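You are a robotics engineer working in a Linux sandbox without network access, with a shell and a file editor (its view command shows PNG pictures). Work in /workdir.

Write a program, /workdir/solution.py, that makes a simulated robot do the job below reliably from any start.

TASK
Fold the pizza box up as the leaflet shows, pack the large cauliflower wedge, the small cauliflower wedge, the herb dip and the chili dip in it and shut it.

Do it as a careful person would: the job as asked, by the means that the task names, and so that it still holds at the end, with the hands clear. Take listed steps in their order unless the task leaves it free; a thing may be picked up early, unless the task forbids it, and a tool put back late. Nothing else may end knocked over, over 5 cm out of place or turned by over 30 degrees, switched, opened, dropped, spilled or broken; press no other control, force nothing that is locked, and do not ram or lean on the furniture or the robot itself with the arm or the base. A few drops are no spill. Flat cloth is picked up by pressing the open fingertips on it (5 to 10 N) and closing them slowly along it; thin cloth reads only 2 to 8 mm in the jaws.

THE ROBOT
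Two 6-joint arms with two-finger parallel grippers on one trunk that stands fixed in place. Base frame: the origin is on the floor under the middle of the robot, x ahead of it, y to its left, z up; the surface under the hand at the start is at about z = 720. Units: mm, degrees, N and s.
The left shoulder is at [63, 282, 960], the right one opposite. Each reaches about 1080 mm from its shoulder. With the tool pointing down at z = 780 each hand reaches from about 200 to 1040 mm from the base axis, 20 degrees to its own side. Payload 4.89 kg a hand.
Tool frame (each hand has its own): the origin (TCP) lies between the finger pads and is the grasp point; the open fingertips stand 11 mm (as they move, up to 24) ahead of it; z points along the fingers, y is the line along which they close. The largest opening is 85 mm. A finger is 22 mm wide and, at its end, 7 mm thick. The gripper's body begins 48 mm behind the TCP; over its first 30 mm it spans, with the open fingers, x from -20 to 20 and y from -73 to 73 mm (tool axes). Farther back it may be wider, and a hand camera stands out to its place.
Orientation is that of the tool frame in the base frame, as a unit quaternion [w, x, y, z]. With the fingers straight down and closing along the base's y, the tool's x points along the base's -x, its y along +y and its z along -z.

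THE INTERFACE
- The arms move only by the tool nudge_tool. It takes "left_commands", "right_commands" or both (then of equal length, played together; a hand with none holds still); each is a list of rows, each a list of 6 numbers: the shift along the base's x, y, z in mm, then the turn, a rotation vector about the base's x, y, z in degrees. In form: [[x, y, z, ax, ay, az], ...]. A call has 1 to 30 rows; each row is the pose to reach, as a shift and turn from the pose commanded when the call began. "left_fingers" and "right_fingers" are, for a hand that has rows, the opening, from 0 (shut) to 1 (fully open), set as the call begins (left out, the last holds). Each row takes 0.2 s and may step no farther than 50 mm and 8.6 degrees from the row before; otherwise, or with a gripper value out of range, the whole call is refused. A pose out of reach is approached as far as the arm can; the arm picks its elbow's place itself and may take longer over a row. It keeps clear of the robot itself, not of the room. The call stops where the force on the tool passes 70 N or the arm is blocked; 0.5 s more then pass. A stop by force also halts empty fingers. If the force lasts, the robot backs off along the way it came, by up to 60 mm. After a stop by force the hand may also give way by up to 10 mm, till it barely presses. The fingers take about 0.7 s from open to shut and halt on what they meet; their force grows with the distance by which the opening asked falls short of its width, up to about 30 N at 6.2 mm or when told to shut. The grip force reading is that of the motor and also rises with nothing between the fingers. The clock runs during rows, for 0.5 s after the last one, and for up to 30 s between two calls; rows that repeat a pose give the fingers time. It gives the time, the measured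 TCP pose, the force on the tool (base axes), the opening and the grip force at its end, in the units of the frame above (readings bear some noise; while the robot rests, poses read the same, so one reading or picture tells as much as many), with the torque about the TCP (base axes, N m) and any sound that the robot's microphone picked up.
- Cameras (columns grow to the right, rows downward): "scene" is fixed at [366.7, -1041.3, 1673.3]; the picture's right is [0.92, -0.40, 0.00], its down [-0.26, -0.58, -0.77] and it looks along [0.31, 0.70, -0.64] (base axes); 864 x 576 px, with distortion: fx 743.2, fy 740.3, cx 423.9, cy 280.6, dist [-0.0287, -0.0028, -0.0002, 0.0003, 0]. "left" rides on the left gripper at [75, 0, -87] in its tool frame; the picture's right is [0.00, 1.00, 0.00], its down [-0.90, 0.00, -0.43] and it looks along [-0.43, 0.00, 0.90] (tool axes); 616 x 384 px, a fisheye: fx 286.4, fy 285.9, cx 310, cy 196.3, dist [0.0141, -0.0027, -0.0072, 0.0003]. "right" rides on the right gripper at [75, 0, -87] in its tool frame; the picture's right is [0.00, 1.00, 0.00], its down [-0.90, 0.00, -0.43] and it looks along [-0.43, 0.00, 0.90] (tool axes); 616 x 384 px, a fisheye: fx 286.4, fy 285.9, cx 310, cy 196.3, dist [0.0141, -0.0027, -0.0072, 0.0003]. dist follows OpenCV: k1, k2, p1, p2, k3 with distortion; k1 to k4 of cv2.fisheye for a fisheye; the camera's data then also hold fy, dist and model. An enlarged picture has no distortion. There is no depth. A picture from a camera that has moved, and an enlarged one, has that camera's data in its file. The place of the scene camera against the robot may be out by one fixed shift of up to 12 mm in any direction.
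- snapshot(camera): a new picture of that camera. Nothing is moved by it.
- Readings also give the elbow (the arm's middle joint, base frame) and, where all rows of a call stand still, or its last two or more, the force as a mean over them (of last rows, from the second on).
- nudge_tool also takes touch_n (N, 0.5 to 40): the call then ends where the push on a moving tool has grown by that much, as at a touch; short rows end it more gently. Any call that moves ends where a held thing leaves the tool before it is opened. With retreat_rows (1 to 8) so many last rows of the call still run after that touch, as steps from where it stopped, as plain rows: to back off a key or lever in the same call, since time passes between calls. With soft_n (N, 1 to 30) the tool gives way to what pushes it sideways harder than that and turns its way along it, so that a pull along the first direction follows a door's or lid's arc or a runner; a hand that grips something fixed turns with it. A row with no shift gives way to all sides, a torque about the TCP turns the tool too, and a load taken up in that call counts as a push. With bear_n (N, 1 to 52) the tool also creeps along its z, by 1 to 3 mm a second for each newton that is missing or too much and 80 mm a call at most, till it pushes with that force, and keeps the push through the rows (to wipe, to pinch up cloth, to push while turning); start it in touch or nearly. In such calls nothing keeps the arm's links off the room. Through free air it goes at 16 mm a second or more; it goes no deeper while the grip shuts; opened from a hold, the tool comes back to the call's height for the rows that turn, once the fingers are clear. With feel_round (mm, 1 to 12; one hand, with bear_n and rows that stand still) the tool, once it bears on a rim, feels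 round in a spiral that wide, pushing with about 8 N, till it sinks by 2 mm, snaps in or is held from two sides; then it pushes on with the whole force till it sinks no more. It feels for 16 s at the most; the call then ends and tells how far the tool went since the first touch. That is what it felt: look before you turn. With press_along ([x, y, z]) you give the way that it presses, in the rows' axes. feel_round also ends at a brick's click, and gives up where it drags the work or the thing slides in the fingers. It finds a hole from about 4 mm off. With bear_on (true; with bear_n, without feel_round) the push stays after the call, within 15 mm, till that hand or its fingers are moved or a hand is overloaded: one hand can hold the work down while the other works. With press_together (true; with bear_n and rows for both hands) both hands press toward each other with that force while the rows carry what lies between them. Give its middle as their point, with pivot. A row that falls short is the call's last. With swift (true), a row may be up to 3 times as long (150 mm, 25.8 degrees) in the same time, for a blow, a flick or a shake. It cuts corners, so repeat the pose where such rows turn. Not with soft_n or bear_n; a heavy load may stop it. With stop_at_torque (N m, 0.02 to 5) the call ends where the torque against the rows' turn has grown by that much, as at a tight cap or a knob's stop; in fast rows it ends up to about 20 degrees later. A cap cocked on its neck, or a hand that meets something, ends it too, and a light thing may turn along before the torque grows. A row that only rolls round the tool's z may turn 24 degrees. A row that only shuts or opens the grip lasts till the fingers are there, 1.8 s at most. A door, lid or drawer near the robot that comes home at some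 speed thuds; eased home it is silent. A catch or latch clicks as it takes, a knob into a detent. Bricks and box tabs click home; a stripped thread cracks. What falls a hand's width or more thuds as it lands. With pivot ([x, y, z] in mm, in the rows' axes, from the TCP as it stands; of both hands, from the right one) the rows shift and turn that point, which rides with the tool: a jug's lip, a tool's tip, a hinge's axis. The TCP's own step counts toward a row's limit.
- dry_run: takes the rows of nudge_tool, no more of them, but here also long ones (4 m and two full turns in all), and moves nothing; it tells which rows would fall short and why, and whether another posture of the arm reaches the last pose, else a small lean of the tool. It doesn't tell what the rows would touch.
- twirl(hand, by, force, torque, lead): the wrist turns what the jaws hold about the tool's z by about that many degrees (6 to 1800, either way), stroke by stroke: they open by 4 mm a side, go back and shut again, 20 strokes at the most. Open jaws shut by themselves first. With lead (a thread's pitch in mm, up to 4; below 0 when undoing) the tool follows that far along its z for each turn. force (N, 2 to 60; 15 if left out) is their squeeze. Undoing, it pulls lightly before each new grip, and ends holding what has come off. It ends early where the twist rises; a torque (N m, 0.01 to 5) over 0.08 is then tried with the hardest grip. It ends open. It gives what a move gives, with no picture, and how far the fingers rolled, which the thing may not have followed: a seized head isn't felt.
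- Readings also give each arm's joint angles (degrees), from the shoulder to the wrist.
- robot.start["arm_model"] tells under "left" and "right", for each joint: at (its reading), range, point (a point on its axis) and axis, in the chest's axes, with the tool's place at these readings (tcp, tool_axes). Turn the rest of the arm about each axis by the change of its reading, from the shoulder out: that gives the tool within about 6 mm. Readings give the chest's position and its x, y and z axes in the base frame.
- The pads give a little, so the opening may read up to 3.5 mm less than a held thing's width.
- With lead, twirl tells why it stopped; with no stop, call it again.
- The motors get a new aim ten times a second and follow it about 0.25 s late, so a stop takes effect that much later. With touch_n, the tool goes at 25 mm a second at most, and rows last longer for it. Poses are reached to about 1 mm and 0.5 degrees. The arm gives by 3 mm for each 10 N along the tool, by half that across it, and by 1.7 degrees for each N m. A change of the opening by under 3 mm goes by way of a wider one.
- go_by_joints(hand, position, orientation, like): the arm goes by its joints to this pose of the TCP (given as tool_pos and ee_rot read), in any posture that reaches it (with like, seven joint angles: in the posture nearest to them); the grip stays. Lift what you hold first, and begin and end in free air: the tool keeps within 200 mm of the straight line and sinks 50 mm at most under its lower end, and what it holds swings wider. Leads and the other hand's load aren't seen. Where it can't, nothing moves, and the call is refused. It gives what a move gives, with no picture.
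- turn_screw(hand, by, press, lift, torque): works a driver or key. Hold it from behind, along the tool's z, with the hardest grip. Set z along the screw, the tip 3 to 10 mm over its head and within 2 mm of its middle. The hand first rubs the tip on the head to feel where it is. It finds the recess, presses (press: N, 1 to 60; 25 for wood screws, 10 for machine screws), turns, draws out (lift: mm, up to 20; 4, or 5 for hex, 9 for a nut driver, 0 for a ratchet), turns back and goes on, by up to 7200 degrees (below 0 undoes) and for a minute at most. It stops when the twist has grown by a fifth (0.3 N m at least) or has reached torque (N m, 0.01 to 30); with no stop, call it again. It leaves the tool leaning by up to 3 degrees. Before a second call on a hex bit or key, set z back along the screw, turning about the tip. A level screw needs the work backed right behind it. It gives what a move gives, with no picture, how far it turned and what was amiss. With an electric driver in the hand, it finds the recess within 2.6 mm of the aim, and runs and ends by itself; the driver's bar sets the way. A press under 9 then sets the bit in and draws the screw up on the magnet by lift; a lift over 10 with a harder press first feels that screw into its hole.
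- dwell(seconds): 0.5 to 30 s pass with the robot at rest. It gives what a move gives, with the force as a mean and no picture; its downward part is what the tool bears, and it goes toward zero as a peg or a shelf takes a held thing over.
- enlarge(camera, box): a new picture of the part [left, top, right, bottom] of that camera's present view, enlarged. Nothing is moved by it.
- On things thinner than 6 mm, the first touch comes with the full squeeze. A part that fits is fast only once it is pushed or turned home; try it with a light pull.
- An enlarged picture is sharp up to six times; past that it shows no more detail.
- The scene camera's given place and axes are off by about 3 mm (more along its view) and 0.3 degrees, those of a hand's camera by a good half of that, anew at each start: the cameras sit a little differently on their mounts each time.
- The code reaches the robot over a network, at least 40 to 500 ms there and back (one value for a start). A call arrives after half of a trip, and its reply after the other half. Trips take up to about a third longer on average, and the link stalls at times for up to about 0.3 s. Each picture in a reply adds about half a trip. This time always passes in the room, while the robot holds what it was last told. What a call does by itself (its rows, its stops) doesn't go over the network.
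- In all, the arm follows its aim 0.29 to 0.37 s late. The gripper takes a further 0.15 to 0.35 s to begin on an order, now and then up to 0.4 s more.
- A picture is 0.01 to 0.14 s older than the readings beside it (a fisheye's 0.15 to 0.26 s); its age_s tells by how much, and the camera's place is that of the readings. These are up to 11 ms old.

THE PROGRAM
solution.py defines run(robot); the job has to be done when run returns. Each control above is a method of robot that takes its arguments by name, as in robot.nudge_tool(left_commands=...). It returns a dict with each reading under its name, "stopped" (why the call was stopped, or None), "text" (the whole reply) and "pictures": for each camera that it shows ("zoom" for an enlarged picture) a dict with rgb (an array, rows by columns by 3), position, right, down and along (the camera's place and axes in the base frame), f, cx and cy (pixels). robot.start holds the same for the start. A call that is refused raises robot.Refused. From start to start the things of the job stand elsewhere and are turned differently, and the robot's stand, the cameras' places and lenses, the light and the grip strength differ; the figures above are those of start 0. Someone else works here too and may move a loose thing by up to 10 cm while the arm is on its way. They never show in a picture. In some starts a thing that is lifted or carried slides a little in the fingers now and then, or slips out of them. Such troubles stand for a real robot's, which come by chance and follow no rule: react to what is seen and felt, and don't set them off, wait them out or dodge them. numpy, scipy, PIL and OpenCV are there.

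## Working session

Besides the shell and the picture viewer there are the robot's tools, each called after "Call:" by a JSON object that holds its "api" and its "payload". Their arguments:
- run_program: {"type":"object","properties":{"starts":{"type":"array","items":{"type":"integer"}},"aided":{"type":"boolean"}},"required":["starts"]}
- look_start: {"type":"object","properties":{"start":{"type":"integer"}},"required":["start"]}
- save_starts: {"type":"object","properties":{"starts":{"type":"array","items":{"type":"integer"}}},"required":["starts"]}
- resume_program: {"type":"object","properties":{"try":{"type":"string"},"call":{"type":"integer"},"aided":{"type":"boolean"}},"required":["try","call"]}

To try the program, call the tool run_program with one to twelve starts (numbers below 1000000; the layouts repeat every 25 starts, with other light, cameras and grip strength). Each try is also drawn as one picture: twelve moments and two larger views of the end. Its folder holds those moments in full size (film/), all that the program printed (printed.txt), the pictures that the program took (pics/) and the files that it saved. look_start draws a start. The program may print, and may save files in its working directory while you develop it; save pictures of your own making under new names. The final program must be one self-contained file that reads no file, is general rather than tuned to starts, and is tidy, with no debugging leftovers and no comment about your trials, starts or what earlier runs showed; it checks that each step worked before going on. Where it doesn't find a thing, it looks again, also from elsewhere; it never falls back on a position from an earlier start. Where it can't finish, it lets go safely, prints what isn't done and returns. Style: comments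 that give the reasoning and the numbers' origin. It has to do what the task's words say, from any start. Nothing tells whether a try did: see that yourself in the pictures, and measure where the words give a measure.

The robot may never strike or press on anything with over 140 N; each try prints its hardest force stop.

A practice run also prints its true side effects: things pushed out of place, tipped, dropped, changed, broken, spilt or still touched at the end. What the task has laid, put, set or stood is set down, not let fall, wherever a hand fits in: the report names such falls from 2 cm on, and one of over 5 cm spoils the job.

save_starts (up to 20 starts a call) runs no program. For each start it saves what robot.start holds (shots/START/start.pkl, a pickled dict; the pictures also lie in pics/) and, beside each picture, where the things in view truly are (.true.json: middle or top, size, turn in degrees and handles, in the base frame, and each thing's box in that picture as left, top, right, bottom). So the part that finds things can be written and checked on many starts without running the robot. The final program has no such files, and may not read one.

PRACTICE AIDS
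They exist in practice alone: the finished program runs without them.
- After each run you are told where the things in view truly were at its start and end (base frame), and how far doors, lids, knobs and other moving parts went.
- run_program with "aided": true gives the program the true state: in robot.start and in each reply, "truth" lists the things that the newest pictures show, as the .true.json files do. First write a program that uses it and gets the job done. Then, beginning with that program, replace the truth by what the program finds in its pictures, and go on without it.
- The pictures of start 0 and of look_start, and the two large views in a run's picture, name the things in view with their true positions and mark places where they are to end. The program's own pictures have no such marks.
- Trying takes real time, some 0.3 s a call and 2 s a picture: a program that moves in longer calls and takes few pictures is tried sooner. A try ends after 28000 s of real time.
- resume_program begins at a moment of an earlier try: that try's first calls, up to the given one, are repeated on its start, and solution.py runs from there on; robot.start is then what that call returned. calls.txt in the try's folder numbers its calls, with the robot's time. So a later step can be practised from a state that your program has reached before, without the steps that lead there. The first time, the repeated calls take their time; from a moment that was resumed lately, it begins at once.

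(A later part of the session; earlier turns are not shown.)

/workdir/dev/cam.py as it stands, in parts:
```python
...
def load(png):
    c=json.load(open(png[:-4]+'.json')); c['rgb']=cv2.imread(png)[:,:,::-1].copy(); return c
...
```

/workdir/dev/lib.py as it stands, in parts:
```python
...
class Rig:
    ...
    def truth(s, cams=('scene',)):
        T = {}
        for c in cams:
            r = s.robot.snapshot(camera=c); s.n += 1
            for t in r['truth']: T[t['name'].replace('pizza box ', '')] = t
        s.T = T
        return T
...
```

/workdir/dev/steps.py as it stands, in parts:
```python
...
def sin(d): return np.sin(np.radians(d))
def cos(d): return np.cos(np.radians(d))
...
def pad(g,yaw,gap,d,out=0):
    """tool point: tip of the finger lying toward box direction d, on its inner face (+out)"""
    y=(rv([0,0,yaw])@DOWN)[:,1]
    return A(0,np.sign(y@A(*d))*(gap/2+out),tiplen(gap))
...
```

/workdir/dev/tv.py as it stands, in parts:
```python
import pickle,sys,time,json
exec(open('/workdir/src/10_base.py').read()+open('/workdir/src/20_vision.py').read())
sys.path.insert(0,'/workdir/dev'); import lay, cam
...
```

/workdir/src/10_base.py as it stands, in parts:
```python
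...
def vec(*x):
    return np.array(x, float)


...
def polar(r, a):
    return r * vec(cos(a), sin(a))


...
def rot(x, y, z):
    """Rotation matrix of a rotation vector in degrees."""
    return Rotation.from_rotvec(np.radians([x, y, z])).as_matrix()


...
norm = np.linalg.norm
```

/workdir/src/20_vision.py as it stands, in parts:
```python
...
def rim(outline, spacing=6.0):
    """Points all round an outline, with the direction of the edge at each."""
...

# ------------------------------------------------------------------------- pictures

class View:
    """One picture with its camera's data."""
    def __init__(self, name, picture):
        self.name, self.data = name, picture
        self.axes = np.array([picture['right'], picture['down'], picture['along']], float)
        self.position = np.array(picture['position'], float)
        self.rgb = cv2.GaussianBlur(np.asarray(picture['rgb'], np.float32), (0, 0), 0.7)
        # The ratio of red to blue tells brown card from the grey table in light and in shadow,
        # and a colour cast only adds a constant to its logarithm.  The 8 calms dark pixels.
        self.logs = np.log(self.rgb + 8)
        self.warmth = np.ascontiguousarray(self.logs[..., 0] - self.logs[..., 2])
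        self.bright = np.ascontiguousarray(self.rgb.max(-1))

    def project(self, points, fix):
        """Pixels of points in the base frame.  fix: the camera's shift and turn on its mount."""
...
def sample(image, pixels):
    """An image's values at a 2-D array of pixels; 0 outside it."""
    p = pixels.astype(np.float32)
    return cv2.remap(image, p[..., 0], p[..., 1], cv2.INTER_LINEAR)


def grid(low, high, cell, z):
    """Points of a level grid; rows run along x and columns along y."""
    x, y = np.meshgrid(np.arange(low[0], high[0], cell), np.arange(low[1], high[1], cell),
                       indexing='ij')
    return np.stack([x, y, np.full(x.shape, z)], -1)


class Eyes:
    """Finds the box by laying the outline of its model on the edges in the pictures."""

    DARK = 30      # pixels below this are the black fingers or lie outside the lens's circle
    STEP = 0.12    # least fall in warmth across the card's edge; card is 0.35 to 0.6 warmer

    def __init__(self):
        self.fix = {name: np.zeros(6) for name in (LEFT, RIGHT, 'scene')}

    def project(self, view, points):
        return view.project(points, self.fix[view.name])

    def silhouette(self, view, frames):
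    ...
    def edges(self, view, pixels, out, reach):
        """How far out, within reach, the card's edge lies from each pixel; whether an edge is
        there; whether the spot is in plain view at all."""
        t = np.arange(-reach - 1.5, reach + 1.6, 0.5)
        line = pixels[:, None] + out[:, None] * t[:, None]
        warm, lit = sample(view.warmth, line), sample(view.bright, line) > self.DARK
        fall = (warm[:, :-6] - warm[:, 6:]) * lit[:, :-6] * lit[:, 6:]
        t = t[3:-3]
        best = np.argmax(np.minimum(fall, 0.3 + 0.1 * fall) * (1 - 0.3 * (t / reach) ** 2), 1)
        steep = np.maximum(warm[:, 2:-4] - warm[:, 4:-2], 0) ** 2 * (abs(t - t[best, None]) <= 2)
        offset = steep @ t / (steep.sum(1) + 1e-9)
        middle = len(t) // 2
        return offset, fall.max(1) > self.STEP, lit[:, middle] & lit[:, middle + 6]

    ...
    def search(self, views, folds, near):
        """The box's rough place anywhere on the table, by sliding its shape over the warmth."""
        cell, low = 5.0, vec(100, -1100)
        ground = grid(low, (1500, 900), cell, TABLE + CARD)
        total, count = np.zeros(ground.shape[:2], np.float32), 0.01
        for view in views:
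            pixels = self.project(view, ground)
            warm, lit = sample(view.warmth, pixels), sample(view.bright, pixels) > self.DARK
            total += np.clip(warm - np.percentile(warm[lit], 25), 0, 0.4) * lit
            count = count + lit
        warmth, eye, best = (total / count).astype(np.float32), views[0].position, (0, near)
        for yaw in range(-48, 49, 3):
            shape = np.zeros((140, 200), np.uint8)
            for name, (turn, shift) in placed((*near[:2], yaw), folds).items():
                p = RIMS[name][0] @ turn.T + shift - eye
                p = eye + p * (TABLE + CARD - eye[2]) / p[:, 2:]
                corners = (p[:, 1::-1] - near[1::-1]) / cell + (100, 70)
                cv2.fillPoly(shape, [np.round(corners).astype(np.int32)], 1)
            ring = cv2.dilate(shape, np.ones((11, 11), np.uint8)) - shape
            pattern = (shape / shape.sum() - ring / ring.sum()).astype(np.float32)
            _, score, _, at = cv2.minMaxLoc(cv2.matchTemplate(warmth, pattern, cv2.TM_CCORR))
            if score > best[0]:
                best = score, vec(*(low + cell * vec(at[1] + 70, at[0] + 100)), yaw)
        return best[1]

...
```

View /workdir/pics/a.png

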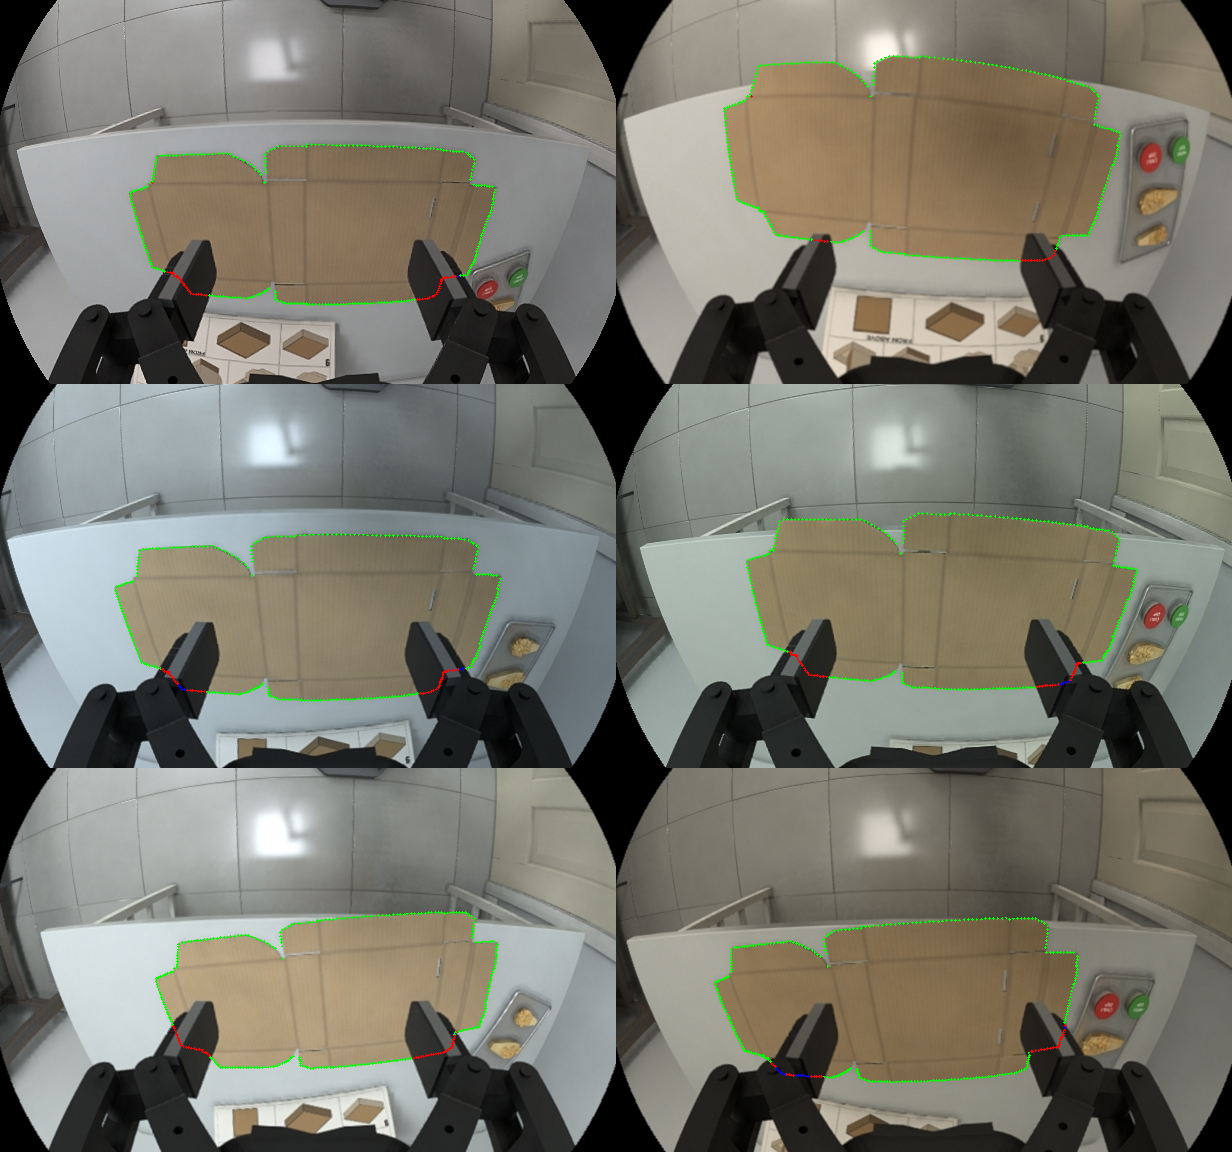

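```bash
cd /workdir && python3 - <<'E'
import sys; sys.path.insert(0,'dev'); import lay, numpy as np
np.set_printoptions(precision=2,suppress=True,linewidth=200)
from collections import defaultdict
D=defaultdict(list)
for k in range(12):
    T=lay.truth(k); b=T['pizza box']; c=np.array(b['centre'][:2]); 
    f=np.array(T['pizza box lid flap']['pivot'][:2]) if 'pizza box lid flap' in T else None
    d=c-f; yaw=np.degrees(np.arctan2(-d[0],d[1])); a=np.radians(yaw); R=np.array([[np.cos(a),-np.sin(a)],[np.sin(a),np.cos(a)]])
    print(k,b['yaw']%360-180,round(yaw,2),end=' | ')
    for n,t in T.items():
        if 'pivot' in t and 'pizza' in n:
            D[n+' pivot'].append(R.T@(np.array(t['pivot'][:2])-c)); D[n+' centre'].append(R.T@(np.array(t['centre'][:2])-c))
print()
for n in sorted(D): print(n,len(D[n]),np.mean(D[n],0),np.std(D[n],0))
E
grep -h -B1 -A0 " e:" runs/040_start8/printed.txt | cut -c1-170; cat runs/040_start8/printed.txt | cut -c1-150 | head -70
```

```text
    right at [-68.8 -78.8  33.6] err [-0.4  0.7  0.1] 0.3deg F [-0.1  0.1  0.6] gap 0.0  
#35 t=108 e: box [716.0, -43.0, 721.0] 179.0 tilt 0 | RBE=149.1 RS=82.4
    right at [ 69.3 -79.7  34.4] err [ 0.9 -0.2  0.9] 0.2deg F [-0.8 -1.4 -0.2] gap 0.0  
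#41 t=133 e: box [716.0, -43.0, 721.0] 179.0 tilt 0 | LBE=145.4 LS=83.2 RBE=87.8 RS=86.4
--
    left at [-68.1  80.8  32.4] err [ 0.3  1.3 -1.1] 0.2deg F [ 0.6  0.9 -0.3] gap 0.0  
#61 t=175 e: box [716.0, -43.0, 721.0] 179.0 tilt 0 | RFE=146.0 RS=82.1
    left at [68.7 79.9 31.4] err [ 0.3  0.4 -2.1] 0.4deg F [-0.5  0.7 -0.2] gap 0.0  
#67 t=200 e: box [716.0, -43.0, 721.0] 179.0 tilt 0 | LFE=147.1 LS=84.8 RFE=86.2 RS=86.7
#3 t=37 : box [715.0, -43.0, 721.0] 180.0 tilt 0 | 
    right at [-67.6 -54.8  26.7] err [-1.9  0.6  1.1] 1.0deg F [-9.9 -2.4  6.9] gap 85.4  
   145 right at [-66.  -54.8  25. ] err [-2.3  0.6  2.5] 1.1deg F [-9.9 -2.4  8. ] gap 85.4  
#9 t=52 held: box [717.0, -43.0, 721.0] -180.0 tilt 0 | RBE=-26.8 RFE=-26.8 RS=145.9
#11 t=61 free: box [717.0, -43.0, 721.0] -180.0 tilt 0 | RBE=-11.2 RFE=-11.2 RS=86.2
    right at [156.7 -55.5   0.4] err [ 3.7 -1.   1.1] 0.4deg F [12.2 -1.6  0.5] gap 85.6  
    right at [139.9 -57.2  37.4] err [ 3.4 -1.9  2.7] 0.7deg F [10.8 -1.5  4.1] gap 85.6  
#20 t=76 lift: box [715.0, -43.0, 721.0] 179.0 tilt 0 | LS=43.9
#22 t=78 gap: box [715.0, -43.0, 721.0] 179.0 tilt 0 | LS=19.6
    right at [ 69.1 -55.   30.4] err [3.5 0.1 4.9] 0.7deg F [ 5.7 -1.3  5. ] gap 85.6  
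   140 right at [ 65.9 -55.2  26.7] err [ 4.3 -0.1  8.8] 1.6deg F [ 6.   0.1 12.7] gap 85.6  
   147 right at [ 65.2 -55.   24.2] err [4.4 0.1 8.7] 1.6deg F [ 5.5 -0.7 14.1] gap 85.6  
#26 t=85 held: box [715.0, -43.0, 721.0] 179.0 tilt 0 | LBE=-42.7 LFE=-42.8 LS=150.6
#28 t=95 free: box [715.0, -43.0, 721.0] 179.0 tilt 0 | LBE=-19.5 LFE=-19.6 LS=88.8
#31 t=95 far: box [715.0, -43.0, 721.0] 179.0 tilt 0 | 
    right at [-68.8 -78.8  33.6] err [-0.4  0.7  0.1] 0.3deg F [-0.1  0.1  0.6] gap 0.0  
#35 t=108 e: box [716.0, -43.0, 721.0] 179.0 tilt 0 | RBE=149.1 RS=82.4
    right at [ 69.3 -79.7  34.4] err [ 0.9 -0.2  0.9] 0.2deg F [-0.8 -1.4 -0.2] gap 0.0  
#41 t=133 e: box [716.0, -43.0, 721.0] 179.0 tilt 0 | LBE=145.4 LS=83.2 RBE=87.8 RS=86.4
#46 t=146 ear: box [716.0, -43.0, 721.0] 179.0 tilt 0 | LBE=85.5 LS=89.1
#58 t=163 : box [715.0, -43.0, 721.0] 179.0 tilt 0 | 
    left at [-68.1  80.8  32.4] err [ 0.3  1.3 -1.1] 0.2deg F [ 0.6  0.9 -0.3] gap 0.0  
#61 t=175 e: box [716.0, -43.0, 721.0] 179.0 tilt 0 | RFE=146.0 RS=82.1
    left at [68.7 79.9 31.4] err [ 0.3  0.4 -2.1] 0.4deg F [-0.5  0.7 -0.2] gap 0.0  
#67 t=200 e: box [716.0, -43.0, 721.0] 179.0 tilt 0 | LFE=147.1 LS=84.8 RFE=86.2 RS=86.7
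#72 t=214 ear: box [715.0, -43.0, 721.0] 180.0 tilt 0 | LFE=86.8 LS=89.4
    left at [  0.3 221.3  -0.2] err [0.6 2.9 0.7] 0.2deg F [0.1 7.6 1.2] gap 85.7  
    left at [  0.5 207.1  36.5] err [0.6 5.3 1.8] 0.5deg F [ 0.  10.4  4.1] gap 85.7  
#80 t=229 lift: box [716.0, -43.0, 721.0] 180.0 tilt 0 | IW=21.3 WT=19.7
    left at [  1.5 213.6   8. ] err [1.4 0.7 2.1] 0.2deg F [ 0.3  1.9 -0.1] gap 85.3  
#82 t=232 gap: box [716.0, -43.0, 721.0] 180.0 tilt 0 | FW=1.0 IW=7.8 WT=7.0
    left at [ 0.8 99.7 97.7] err [0.7 1.6 0.6] 0.1deg F [0.6 1.4 2.3] gap 85.3  
#84 t=236 wall: box [716.0, -43.0, 721.0] 180.0 tilt 0 | FW=82.3 IW=14.6 LFE=89.0 RFE=88.7 WT=14.3
#86 t=240 free: box [716.0, -43.0, 721.0] 180.0 tilt 0 | FW=39.7 IW=8.2 LFE=86.8 RFE=86.2 WT=7.3
#89 t=240 : box [716.0, -43.0, 721.0] 180.0 tilt 0 | 
    left at [ 45.7 115.3  76.1] err [0.7 1.9 1.7] 0.6deg F [0.8 1.7 4.2] gap 54.7  
#92 t=248 90: box [716.0, -43.0, 721.0] 180.0 tilt 0 | FW=90.5 IW=18.1 LFE=90.1 RFE=90.4 WT=18.6
    left at [46.5 89.3 53.9] err [1.5 0.7 3.5] 0.7deg F [0.8 1.3 5.1] gap 55.3  
#94 t=252 15: box [716.0, -43.0, 721.0] 180.0 tilt 0 | IW=19.9 LS=89.4 RFE=93.8 RS=89.6 WT=91.8
    left at [46.4 91.4 49.5] err [ 1.4 -0.9  1.9] 0.3deg F [ 1.5 -1.7  3.1] gap 41.4  
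#97 t=256 42: box [716.0, -43.0, 721.0] 180.0 tilt 0 | IW=28.7 RFE=91.3 RS=90.4 WT=98.0
    left at [44.9 95.5 40.2] err [-0.1  0.2 -0.2] 0.3deg F [-0.5 -3.5  0.8] gap 31.2  
#101 t=261 31: box [716.0, -43.0, 721.0] 180.0 tilt 0 | IW=53.1 RFE=89.6
    left at [44.5 96.8 37.8] err [-0.5 -1.9  1. ] 0.6deg F [-0.1 -9.8  3.8] gap 23.7  
#104 t=265 20: box [716.0, -43.0, 721.0] 180.0 tilt 0 | FW=88.9 IW=66.1 WT=94.9
    left at [ 44.3 101.2  38.5] err [-0.7 -1.5  1.6] 0.6deg F [-1.2 -6.6  7.5] gap 17.8  
#107 t=269 12: box [716.0, -42.0, 721.0] 180.0 tilt 0 | IW=90.8 WT=78.2
    left at [ 44.5 104.6  38.5] err [-0.5  1.3  1.6] 0.4deg F [-2.2  2.1  7.4] gap 9.3  
#109 t=272 shut: box [716.0, -42.0, 721.0] 180.0 tilt 0 | FW=89.9 IW=106.1 WT=74.2
    right at [-85.4  99.8  61.6] err [0. 0. 0.] 0.0deg F [0.8 0.6 0.2] gap 0.3 stopped in row 5 
   SOUND click, click
    right at [-85.2 100.2  59.6] err [0. 0. 0.] 0.0deg F [-3.1 -3.2 19.3] gap 0.3  click, click
#115 t=283 20: box [716.0, -42.0, 722.0] 179.0 tilt 1 | IW=99.9 WT=80.5
    right at [-85.4 100.7  57.9] err [0. 0. 0.] 0.0deg F [-7.3 -6.1 29.6] gap 0.3  
#117 t=286 30: box [716.0, -42.0, 724.0] 179.0 tilt 1 | BW=-0.9 IW=91.5 WT=88.9
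    right at [-85.7 100.8  56.9] err [0. 0. 0.] 0.0deg F [-10.1  -5.   39.9] gap 0.3  
#119 t=288 40: box [716.0, -42.0, 724.0] 179.0 tilt 2 | IW=85.5 WT=94.9
    right at [-85.6 101.1  56.6] err [0. 0. 0.] 0.0deg F [-10.6  -6.7  49. ] gap 0.3  
#121 t=291 50: box [716.0, -41.0, 725.0] 179.0 tilt 2 | 
#123 t=294 open: box [709.0, -33.0, 727.0] 178.0 tilt 5 | BW=0.0 RS=91.4 WT=93.7
#124 t=300 held: box [709.0, -33.0, 727.0] 178.0 tilt 5 | 
#129 t=303 locked: box [707.0, -32.0, 722.0] 178.0 tilt 0 | 
#138 t=319 : box [707.0, -32.0, 721.0] 178.0 tilt 0 | 
STOP stopped in row 15 (right hand): the force on the tool passed its limit at 70 N (the readings are from after the stop); the commanded pose is now 
    right at [   1.2 -395.    -0.1] err [ 1.1 -0.5  0.8] 0.2deg F [ 0.3 -3.5  5.6] gap 85.5  
    right at [   1.3 -374.5   32.5] err [ 1.3 -0.1 -0.8] 0.3deg F [ 0.4  0.5 -0.4] gap 84.9  
#155 t=348 lift: box [711.0, -10.0, 721.0] 178.0 tilt 0 | 
    right at [   2.1 -402.6    5.2] err [ 1.9 -0.7 -0.7] 0.3deg F [-0.3 -0.  -0.5] gap 84.9  
#157 t=351 gap: box [711.0, -10.0, 721.0] 178.0 tilt 0 | 
    right at [  1.9   7.8 237.4] err [ 1.9 -0.7  0.5] 0.4deg F [-0.2  0.6 -0.4] gap 84.9  Traceback (most recent call last):
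  File "<stdin>", line 8, in <module>
TypeError: unsupported operand type(s) for -: 'float' and 'NoneType'
```

```bash
cd /workdir
cat > dev/tc.py <<'E'
from tv import *
def wb(v):
    return v.logs
for k in range(12):
    s=pickle.load(open(f'/workdir/shots/{k}/start.pkl','rb')); T=lay.truth(k); v=View('left',s['pictures']['left']); E=Eyes()
    def col(c,z,r=6):
        g=grid(vec(*c)-r,vec(*c)+r,2,z); return np.median(sample(v.logs,E.project(v,g)).reshape(-1,3),0)
    b=T['pizza box']['centre']; tb=col((b[0]-110,b[1]+235),720,4)
    lit=v.logs[v.bright>50]; tb=np.median(lit-lit[:,1:2],0)
    f=lambda c:np.round(100*vec((c-tb)[0]-(c-tb)[1],(c-tb)[1]-(c-tb)[2])).astype(int)
    o=f'{k} cast {np.round(100*tb).astype(int)} card {f(col(b[:2],723,30))}'
    for n in T:
        if 'wedge' in n:
            t=T[n]; d=polar(t['size'][0]*.3,t['yaw']); o+=f" {n[0]} {f(col(vec(*t['centre'][:2])+d,742,4))}{f(col(vec(*t['centre'][:2])-d,742,4))}"
        if 'dip' in n: o+=f" {n[0]} {f(col(T[n]['centre'][:2],745,20))}"
    print(o)
ims=[]
for f,c in (('306',(880,364)),('308',(880,364)),('311',(880,364)),('318',(720,-30))):
    v=View('left',cam.load(f'/workdir/runs/045_start8/pics/{f}_left.png')); g=grid(vec(*c)-(150,100),vec(*c)+(150,100),1,738); p=Eyes().project(v,g)
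    L=sample(v.logs,p); y=2*L[...,1]-L[...,0]-L[...,2]; w=L[...,0]-L[...,2]
    G=lambda a:cv2.cvtColor(np.clip(a,0,255).astype(np.uint8),cv2.COLOR_GRAY2BGR)
    ims.append(np.vstack([sample(v.rgb,p)[...,::-1].astype(np.uint8),G(y*500),G(w*250+30)]))
cv2.imwrite('/workdir/pics/a.png',np.hstack(ims))
E
cd dev && python3 tc.py
```

```text
0 cast [-6  0  2] card [15 22] l [19 39][12 27] s [23 48][ 9 22] h [-51  58] c [91  4]
1 cast [-2  0 -3] card [15 22] l [18 39][11 25] s [22 45][ 9 23] h [-60  71] c [106   9]
2 cast [ 2  0 -3] card [14 21] l [21 43][10 24] s [18 40][ 9 22] h [-40  42] c [38  1]
3 cast [ 0  0 -4] card [14 21] l [17 36][10 24] s [20 42][ 7 17] h [-52  58] c [0 1]
4 cast [-4  0 -1] card [15 21] l [20 41][11 27] s [18 38][ 9 25] h [-48  52] c [83  3]
5 cast [-16   0   2] card [14 21] l [18 38][11 26] s [21 45][ 9 21] h [-56  62] c [98  6]
6 cast [ 3  0 -6] card [13 21] l [16 35][ 8 22] s [19 41][ 5 15] h [-60  65] c [97  5]
7 cast [-7  0 -5] card [14 22] l [18 37][10 24] s [20 41][ 5 12] h [-51  56] c [87  2]
8 cast [  2   0 -11] card [13 20] l [17 39][ 7 20] s [15 37][ 4 16] h [-4  2] c [69  0]
9 cast [ 0  0 -5] card [12 18] l [15 33][ 8 23] s [19 43][ 7 22] h [-63  66] c [99  3]
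10 cast [-4  0  2] card [15 22] l [19 39][11 27] s [21 46][11 25] h [-60  72] c [107   8]
11 cast [-7  0 -5] card [18 24] l [22 42][14 28] s [26 52][14 27] h [-56  66] c [105  10]
```

View /workdir/pics/a.png

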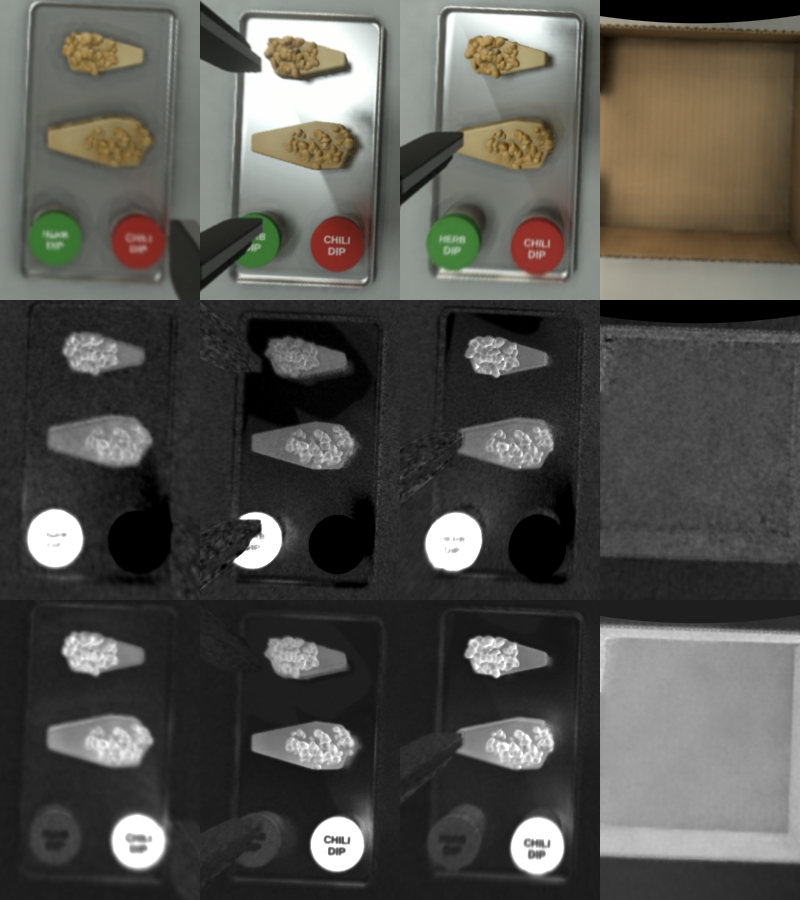

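```bash
cd /workdir && python3 - <<'E'
s=open('src/20_vision.py').read()
s=s.replace("""        self.bright = np.ascontiguousarray(self.rgb.max(-1))
""","""        # The black fingers and the corners outside the lens's circle tell nothing.
        bright = self.rgb.max(-1)
        self.lit = (bright > 0.3 * np.percentile(bright, 65)).astype(np.float32)
""")
s=s.replace("""    DARK = 30      # pixels below this are the black fingers or lie outside the lens's circle
""","")
s=s.replace("sample(view.bright, line) > self.DARK","sample(view.lit, line) > 0.5").replace("sample(view.bright, pixels) > self.DARK","sample(view.lit, pixels) > 0.5")
s+='''    def spot(self, view, item, low, high, z):
        """Where the item lies between two corners of a level plane: (x, y, heading), or None."""
        cell = max(1.0, norm(vec(*high) - low) / 400)
        pixels = self.project(view, grid(low, high, cell, z))
        logs, lit = sample(view.logs, pixels), sample(view.lit, pixels) > 0.5
        if lit.mean() < 0.1:
            return None
        logs = logs - np.median(view.logs[view.lit > 0] - view.logs[view.lit > 0][:, 1:2], 0)
        colour = (item.colour(logs[..., 0] - logs[..., 1], logs[..., 1] - logs[..., 2]) * lit)
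        half = int(68 / cell)
        colour = np.pad(colour.astype(np.float32), half)

        def match(shape_of, headings, image):
            best = -1, None, 0
            for a in headings:
                shape = np.zeros((2 * half + 1,) * 2, np.uint8)
                corners = shape_of.outline((0, 0, a))[:, ::-1] / cell + half
                cv2.fillPoly(shape, [np.round(corners * 16).astype(np.int32)], 1, shift=4)
                ring = (cv2.distanceTransform(1 - shape, cv2.DIST_L2, 3) < 9 / cell) - 1.0 * shape
                pattern = (shape / shape.sum() - ring / ring.sum()).astype(np.float32)
                _, score, _, at = cv2.minMaxLoc(cv2.matchTemplate(image, pattern, cv2.TM_CCORR))
                if score > best[0]:
                    best = score, at[::-1], a
            return best

        score, at, a = match(item, [0] if item.round else range(0, 360, 10), colour)
        if not item.round:
            score, at, a = match(item, np.arange(a - 6, a + 7, 1.5), colour)
            # Each wedge partly fits the other's outline, so the better fit decides which it is.
            around = colour[max(at[0] - 12, 0):at[0] + 2 * half + 13,
                            max(at[1] - 12, 0):at[1] + 2 * half + 13]
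            if any(match(other, [a], around)[0] > score for other in ITEMS
                   if not other.round and other is not item):
                return None
        return vec(*(low + cell * vec(*at)), a) if score > item.least else None

'''
s=s.replace('''# ------------------------------------------------------------------------- pictures
''','''# ------------------------------------------------------------------------- the things to pack

class Item:
    """A thing to pack.  Its place is (x, y, heading): its middle, and where its head points.

    colour maps log(red / green) and log(green / blue) to 0..1; slot is its (u, v) in the box."""

    def __init__(self, name, length, width, colour, slot):
        self.name, self.width, self.colour, self.slot = name, width, colour, vec(*slot)
        self.round = length == width
        if self.round:
            self.shape = np.array([polar(width / 2, a) for a in range(0, 360, 15)])
            # The pads take a dip by its lid, with their tips above the pan's 6 mm rim.
            self.waist, self.tips, self.least = 0.0, 9.0, 0.5
        else:
            # A thin stem widens to the head; the pads take it where it is widest.
            half = [(-0.5, 0.15), (0.13, 0.49), (0.4, 0.41), (0.5, 0.08)]
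            self.shape = np.array(half + [(a, -b) for a, b in half[::-1]]) * (length, width)
            self.waist, self.tips, self.least = 0.15 * length, 4.0, 0.35

    def outline(self, place):
        return self.shape @ rot(0, 0, place[2])[:2, :2].T + place[:2]


def roasted(red, yellow):
    """Cauliflower is yellower than card of the same redness; the lids are far off in redness."""
    return np.clip((yellow - 1.2 * red - 0.02) / 0.12, 0, 1) * (red > -0.05) * (red < 0.45)


def green(red, _):
    return np.clip((-red - 0.1) / 0.25, 0, 1)


def chili(red, _):
    return np.clip((red - 0.35) / 0.25, 0, 1)


# The slots leave 10 mm or more to the walls, where the lid's wings and flap come down, and room
# for the fingers between the things and for the knuckles between the side walls.
ITEMS = [Item('large cauliflower wedge', 107, 54, roasted, (-35, 27)),
         Item('small cauliflower wedge', 84, 42, roasted, (38, 27)),
         Item('herb dip', 52, 52, green, (-36, -59)),
         Item('chili dip', 52, 52, chili, (36, -55))]


# ------------------------------------------------------------------------- pictures
''')
open('src/20_vision.py','w').write(s)
E
cat > dev/ti.py <<'E'
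from tv import *
E=Eyes()
def test(v,T,low,high):
    o=''
    for it in ITEMS:
        t0=time.time(); p=E.spot(v,it,vec(*low),high,742 if it.round else 738); t=T[it.name]
        o+=' | none' if p is None else f" | {p[:2]-t['centre'][:2]}"+('' if it.round else f" {(p[2]-t['yaw']+180)%360-180:.0f}")
    return o+f' {time.time()-t0:.2f}s'
for k in range(12):
    s=pickle.load(open(f'/workdir/shots/{k}/start.pkl','rb')); print(k,test(View('left',s['pictures']['left']),lay.truth(k),(520,-300),(1150,560)))
T=lay.truth(8)
for f in ('306','308','311','313','318','320'):
    print(f,test(View('left',cam.load(f'/workdir/runs/045_start8/pics/{f}_left.png')),T,(520,-300),(1150,560)),test(View('left',cam.load(f'/workdir/runs/045_start8/pics/{f}_left.png')),T,(730,250),(1020,460)))
E
cd dev && python3 ti.py
```

```text
0  | [-6.9  1. ] 4 | [-6.6  0.3] 4 | [0.2 1.3] | [-0.5  0.4] 0.03s
1  | [-7.1 -1.3] 2 | [-7.9 -1.7] -1 | [-1.1 -1.3] | [-2.4 -1.3] 0.02s
2  | [-93.1  25.3] -179 | [-8.8  3.3] -4 | [-5.2  0.1] | [-9.2 -1. ] 0.03s
3  | [-8.8  4. ] 6 | none | [-2.1  0.7] | none 0.02s
4  | [-7.2 -4. ] 2 | [-5.2 -0.4] 0 | [ 2.1 -0.6] | [ 0.7 -1.3] 0.02s
5  | [-5.2 -0.6] 6 | [-7.9 -3.3] 4 | [ 0.5 -0.7] | [-0.4 -1.3] 0.02s
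6  | [-8.8  4. ] 0 | none | [-0.8  3.3] | [-2.8  2.7] 0.02s
7  | [-10.9   2.7] 3 | none | [-2.1  2.7] | [-2.5  2.7] 0.02s
8  | [-96.5  11.3] -177 | [-11.1  -0. ] 0 | [-10.9   2. ] | [-9.6 -1.7] 0.02s
9  | [-6.5 -3. ] 2 | [-5.5 -4. ] 2 | [-1.4 -4.3] | [-0.1 -5. ] 0.02s
10  | [-5.2 -0.7] 1 | [-3.9 -2.7] 1 | [ 1.9 -2.3] | [-0.1  1. ] 0.03s
11  | [-3.8 -0.3] 2 | [-5.6 -4.3] 0 | [ 0.9 -2.4] | [ 1.9 -4. ] 0.02s
306  | [-5.9 -2. ] 0 | [-3.1 -2.7] -2 | [-2.9 -0.7] | [-4.3  0.9] 0.02s  | [-5. -2.] 0 | [-4. -2.] -2 | [-3. -1.] | [-4.  1.] 0.02s
308  | [-0.5  3.3] -2 | [90.1  5.3] -174 | none | [-1.6  0.9] 0.02s  | [-1.  5.] 3 | [92.  8.] -170 | none | [-1.  2.] 0.02s
311  | [-3.2  3.3] 3 | [-0.5 -0. ] -2 | [-0.3  2. ] | [-1.6  0.9] 0.02s  | [-3.  2.] 2 | [-1.  1.] 0 | [-1.  1.] | [0. 2.] 0.02s
313  | [-0.5  0.6] -2 | none | [-2.9 -0.7] | [-1.6  0.9] 0.02s  | [-3.  0.] 3 | none | [-2.  0.] | [-3.  1.] 0.02s
318  | [ -8.5 -10. ] -2 | [ -5.8 -10.7] -2 | [-2.9 -0.7] | [-6.9 -1.7] 0.03s  | [-9. -9.] -4 | [ -6. -10.] -2 | [-4. -1.] | [-6. -2.] 0.03s
320  | none | none | none | none 0.03s  | none | none | none | none 0.01s
```

```bash
cd /workdir && python3 - <<'E'
s=open('src/20_vision.py').read()
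a=s.index("    def spot(self")
s=s[:a]+'''    def spot(self, view, item, low, high, z):
        """Where the item lies between two corners of a level plane: (x, y, heading), or None."""
        cell = max(1.0, norm(vec(*high) - low) / 400)
        half = int(68 / cell)
        pixels = self.project(view, grid(low, high, cell, z))
        seen = view.logs[view.lit > 0]
        logs = sample(view.logs, pixels) - np.median(seen - seen[:, 1:2], 0)
        colour = item.colour(logs[..., 0] - logs[..., 1], logs[..., 1] - logs[..., 2])
        colour = np.pad((colour * sample(view.lit, pixels)).astype(np.float32), half)

        def match(thing, headings, image):
            """Best (score, cell, heading, shape): much colour within the shape, little round it."""
            best = -1, None, 0, None
            for a in headings:
                shape = np.zeros((2 * half + 1,) * 2, np.uint8)
                corners = thing.outline((0, 0, a))[:, ::-1] / cell + half
                cv2.fillPoly(shape, [np.round(corners * 16).astype(np.int32)], 1, shift=4)
                ring = (cv2.distanceTransform(1 - shape, cv2.DIST_L2, 3) < 9 / cell) - 1.0 * shape
                pattern = (shape / shape.sum() - ring / ring.sum()).astype(np.float32)
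                _, score, _, at = cv2.minMaxLoc(cv2.matchTemplate(image, pattern, cv2.TM_CCORR))
                if score > best[0]:
                    best = score, np.array(at[::-1]), a, shape
            return best

        # Each wedge partly fits the other's outline, so the better fit decides which one it is.
        rivals = [other for other in ITEMS if other.colour is item.colour and other is not item]
        for _ in range(2):
            score, at, a, _ = match(item, [0] if item.round else range(0, 360, 10), colour)
            if not item.round:
                score, at, a, _ = match(item, np.arange(a - 6, a + 7, 1.5), colour)
            if score < item.least:
                break
            corner = np.maximum(at - half // 2, 0)
            around = colour[corner[0]:, corner[1]:][:3 * half + 2, :3 * half + 2]
            fits = [match(other, range(0, 360, 10), around) for other in rivals]
            if not fits or fits[0][0] < score:
                return vec(*(low + cell * at), a)
            _, at, _, shape = fits[0]
            around[at[0]:, at[1]:][:2 * half + 1, :2 * half + 1] *= 1 - shape
        return None

'''
s=s.replace("(yellow - 1.2 * red - 0.02) / 0.12","(yellow - 1.2 * red - 0.035) / 0.06")
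open('src/20_vision.py','w').write(s)
E
cd dev && sed -i 's/742 if it.round else 738/742 if it.round else 735/' ti.py && python3 ti.py
```

```text
0  | [-4.2  1. ] 4 | none | [0.2 1.3] | [-0.5  0.4] 0.02s
1  | [-4.5 -1.3] 2 | none | [-1.1 -1.3] | [-2.4 -1.3] 0.02s
2  | [-90.5  22.7] -179 | none | [-5.2  0.1] | [-9.2 -1. ] 0.02s
3  | [ 81.8 -14.6] 178 | none | [-2.1  0.7] | none 0.02s
4  | [-4.5 -4. ] 2 | [-2.5 -0.4] -2 | [ 2.1 -0.6] | [ 0.7 -1.3] 0.02s
5  | [-2.5 -0.6] 6 | none | [ 0.5 -0.7] | [-0.4 -1.3] 0.02s
6  | [81.8 -6.6] -180 | none | [-0.8  3.3] | [-2.8  2.7] 0.02s
7  | [79.7 13.3] -178 | none | [-2.1  2.7] | [-2.5  2.7] 0.02s
8  | [-93.8  11.3] -177 | none | [-10.9   2. ] | [-9.6 -1.7] 0.02s
9  | [-3.8 -3. ] 2 | [-2.9 -4. ] 2 | [-1.4 -4.3] | [-0.1 -5. ] 0.01s
10  | [-2.5 -0.7] 1 | none | [ 1.9 -2.3] | [-0.1  1. ] 0.03s
11  | [-1.2 -0.3] 2 | [-0.2 -4.3] 0 | [ 0.9 -2.4] | [ 1.9 -4. ] 0.03s
306  | [-3.2 -2. ] 0 | [-3.1 -2.7] -2 | [-2.9 -0.7] | [-4.3  0.9] 0.03s  | [-4. -1.] 0 | [-3. -1.] -2 | [-3. -1.] | [-4.  1.] 0.02s
308  | [-0.5  0.6] -2 | [-0.5 -0. ] -4 | none | [-1.6  0.9] 0.03s  | [-1.  4.] 2 | [-1.  1.] -2 | none | [-1.  2.] 0.02s
311  | [-0.5  3.3] 0 | [-0.5 -2.7] -2 | [-0.3  2. ] | [-1.6  0.9] 0.04s  | [-1.  2.] 0 | [-1.  0.] 0 | [-1.  1.] | [0. 2.] 0.03s
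313  | [-3.2  3.3] 3 | none | [-2.9 -0.7] | [-1.6  0.9] 0.02s  | [-3.  2.] 2 | none | [-2.  0.] | [-3.  1.] 0.02s
318  | [-8.5 -7.4] -4 | [-3.1 -5.4] -3 | [-2.9 -0.7] | [-6.9 -1.7] 0.02s  | [ -8. -10.] -2 | [-5. -6.] -2 | [-4. -1.] | [-6. -2.] 0.01s
320  | none | [ -13.8 -517.1] 78 | none | none 0.01s  | none | none | none | none 0.01s
```

```bash
cd /workdir && python3 - <<'E'
s=open('src/20_vision.py').read()
a=s.index("    def spot(self")
s=s[:a]+'''    def spot(self, view, item, low, high, z, others=()):
        """Where the item lies between two corners of a level plane: (x, y, heading), or None.

        others: outlines of things already found, which are left out."""
        cell = max(1.0, norm(high - low) / 400)
        half = int(68 / cell)
        pixels = self.project(view, grid(low, high, cell, z))
        seen = view.logs[view.lit > 0]
        logs = sample(view.logs, pixels) - np.median(seen - seen[:, 1:2], 0)
        colour = item.colour(logs[..., 0] - logs[..., 1], logs[..., 1] - logs[..., 2])
        colour = (colour * sample(view.lit, pixels)).astype(np.float32)
        for outline in others:
            cv2.fillPoly(colour, [np.round((outline - low)[:, ::-1] / cell).astype(np.int32)], 0)
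        colour = np.pad(colour, half)

        def match(a):
            """Much colour within the outline and little in a band round it make a good score."""
            shape = np.zeros((2 * half + 1,) * 2, np.uint8)
            corners = item.outline((0, 0, a))[:, ::-1] / cell + half
            cv2.fillPoly(shape, [np.round(corners * 16).astype(np.int32)], 1, shift=4)
            ring = (cv2.distanceTransform(1 - shape, cv2.DIST_L2, 3) < 9 / cell) - 1.0 * shape
            pattern = (shape / shape.sum() - ring / ring.sum()).astype(np.float32)
            _, score, _, at = cv2.minMaxLoc(cv2.matchTemplate(colour, pattern, cv2.TM_CCORR))
            return score, at[::-1], a

        score, at, a = max(map(match, [0] if item.round else range(0, 360, 10)))
        if not item.round:
            score, at, a = max(map(match, np.arange(a - 6, a + 7, 1.5)))
        return vec(*(low + cell * vec(*at)), a) if score > item.least else None

'''
s=s.replace("(yellow - 1.2 * red - 0.035) / 0.06","(yellow - 1.2 * red - 0.02) / 0.12")
open('src/20_vision.py','w').write(s)
s=open('dev/ti.py').read()
s=s.replace("o=''","o=''; oth=[]").replace("735); t=T[it.name]","735,oth); t=T[it.name]\n        if p is not None: oth.append(it.outline(p))")
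open('dev/ti.py','w').write(s)
E
cd dev && python3 ti.py
```

```text
0  | [-4.2  1. ] 4 | [-1.3  0.3] 4 | [0.2 1.3] | [-0.5  0.4] 0.02s
1  | [-4.5 -1.3] 2 | [-5.2 -1.7] -1 | [-1.1 -1.3] | [-2.4 -1.3] 0.01s
2  | [-90.5  22.7] -179 | [73.8 14. ] 86 | [-5.2  0.1] | [-9.2 -1. ] 0.01s
3  | [-6.2  1.4] 6 | [-3.6  1.4] 2 | [-2.1  0.7] | none 0.02s
4  | [-4.5 -4. ] 2 | [-2.5 -0.4] 0 | [ 2.1 -0.6] | [ 0.7 -1.3] 0.01s
5  | [-2.5 -0.6] 6 | [-2.6 -3.3] 4 | [ 0.5 -0.7] | [-0.4 -1.3] 0.02s
6  | [-6.2  1.4] 0 | [-6.2  1.4] 2 | [-0.8  3.3] | [-2.8  2.7] 0.01s
7  | [-5.5  0. ] 6 | [-6.3  2.3] 6 | [-2.1  2.7] | [-2.5  2.7] 0.02s
8  | [-93.8  11.3] -177 | [71.5 21.3] 93 | [-10.9   2. ] | [-9.6 -1.7] 0.01s
9  | [-3.8 -3. ] 2 | [-2.9 -4. ] -2 | [-1.4 -4.3] | [-0.1 -5. ] 0.01s
10  | [-2.5 -0.7] 1 | [-1.2 -2.7] 1 | [ 1.9 -2.3] | [-0.1  1. ] 0.01s
11  | [-1.2 -0.3] 2 | [-0.2 -4.3] 0 | [ 0.9 -2.4] | [ 1.9 -4. ] 0.01s
306  | [-3.2 -2. ] 0 | [-3.1 -2.7] -2 | [-2.9 -0.7] | [-4.3  0.9] 0.01s  | [-4. -1.] 0 | [-3. -1.] 0 | [-3. -1.] | [-4.  1.] 0.01s
308  | [-0.5  0.6] -2 | [-0.5 -0. ] -4 | none | [-1.6  0.9] 0.01s  | [-1.  4.] 2 | [-1.  0.] -2 | none | [-1.  2.] 0.01s
311  | [-0.5  3.3] 0 | [-0.5 -0. ] -2 | [-0.3  2. ] | [-1.6  0.9] 0.02s  | [-1.  1.] 2 | [-1.  0.] 0 | [-1.  1.] | [0. 2.] 0.01s
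313  | [-3.2  3.3] 3 | none | [-2.9 -0.7] | [-1.6  0.9] 0.02s  | [-3.  1.] 2 | none | [-2.  0.] | [-3.  1.] 0.02s
318  | [-5.9 -4.7] -2 | [-3.1 -5.4] -2 | [-2.9 -0.7] | [-6.9 -1.7] 0.01s  | [-7. -5.] -4 | [-5. -6.] -2 | [-4. -1.] | [-6. -2.] 0.01s
320  | none | none | none | none 0.01s  | none | none | none | none 0.01s
```

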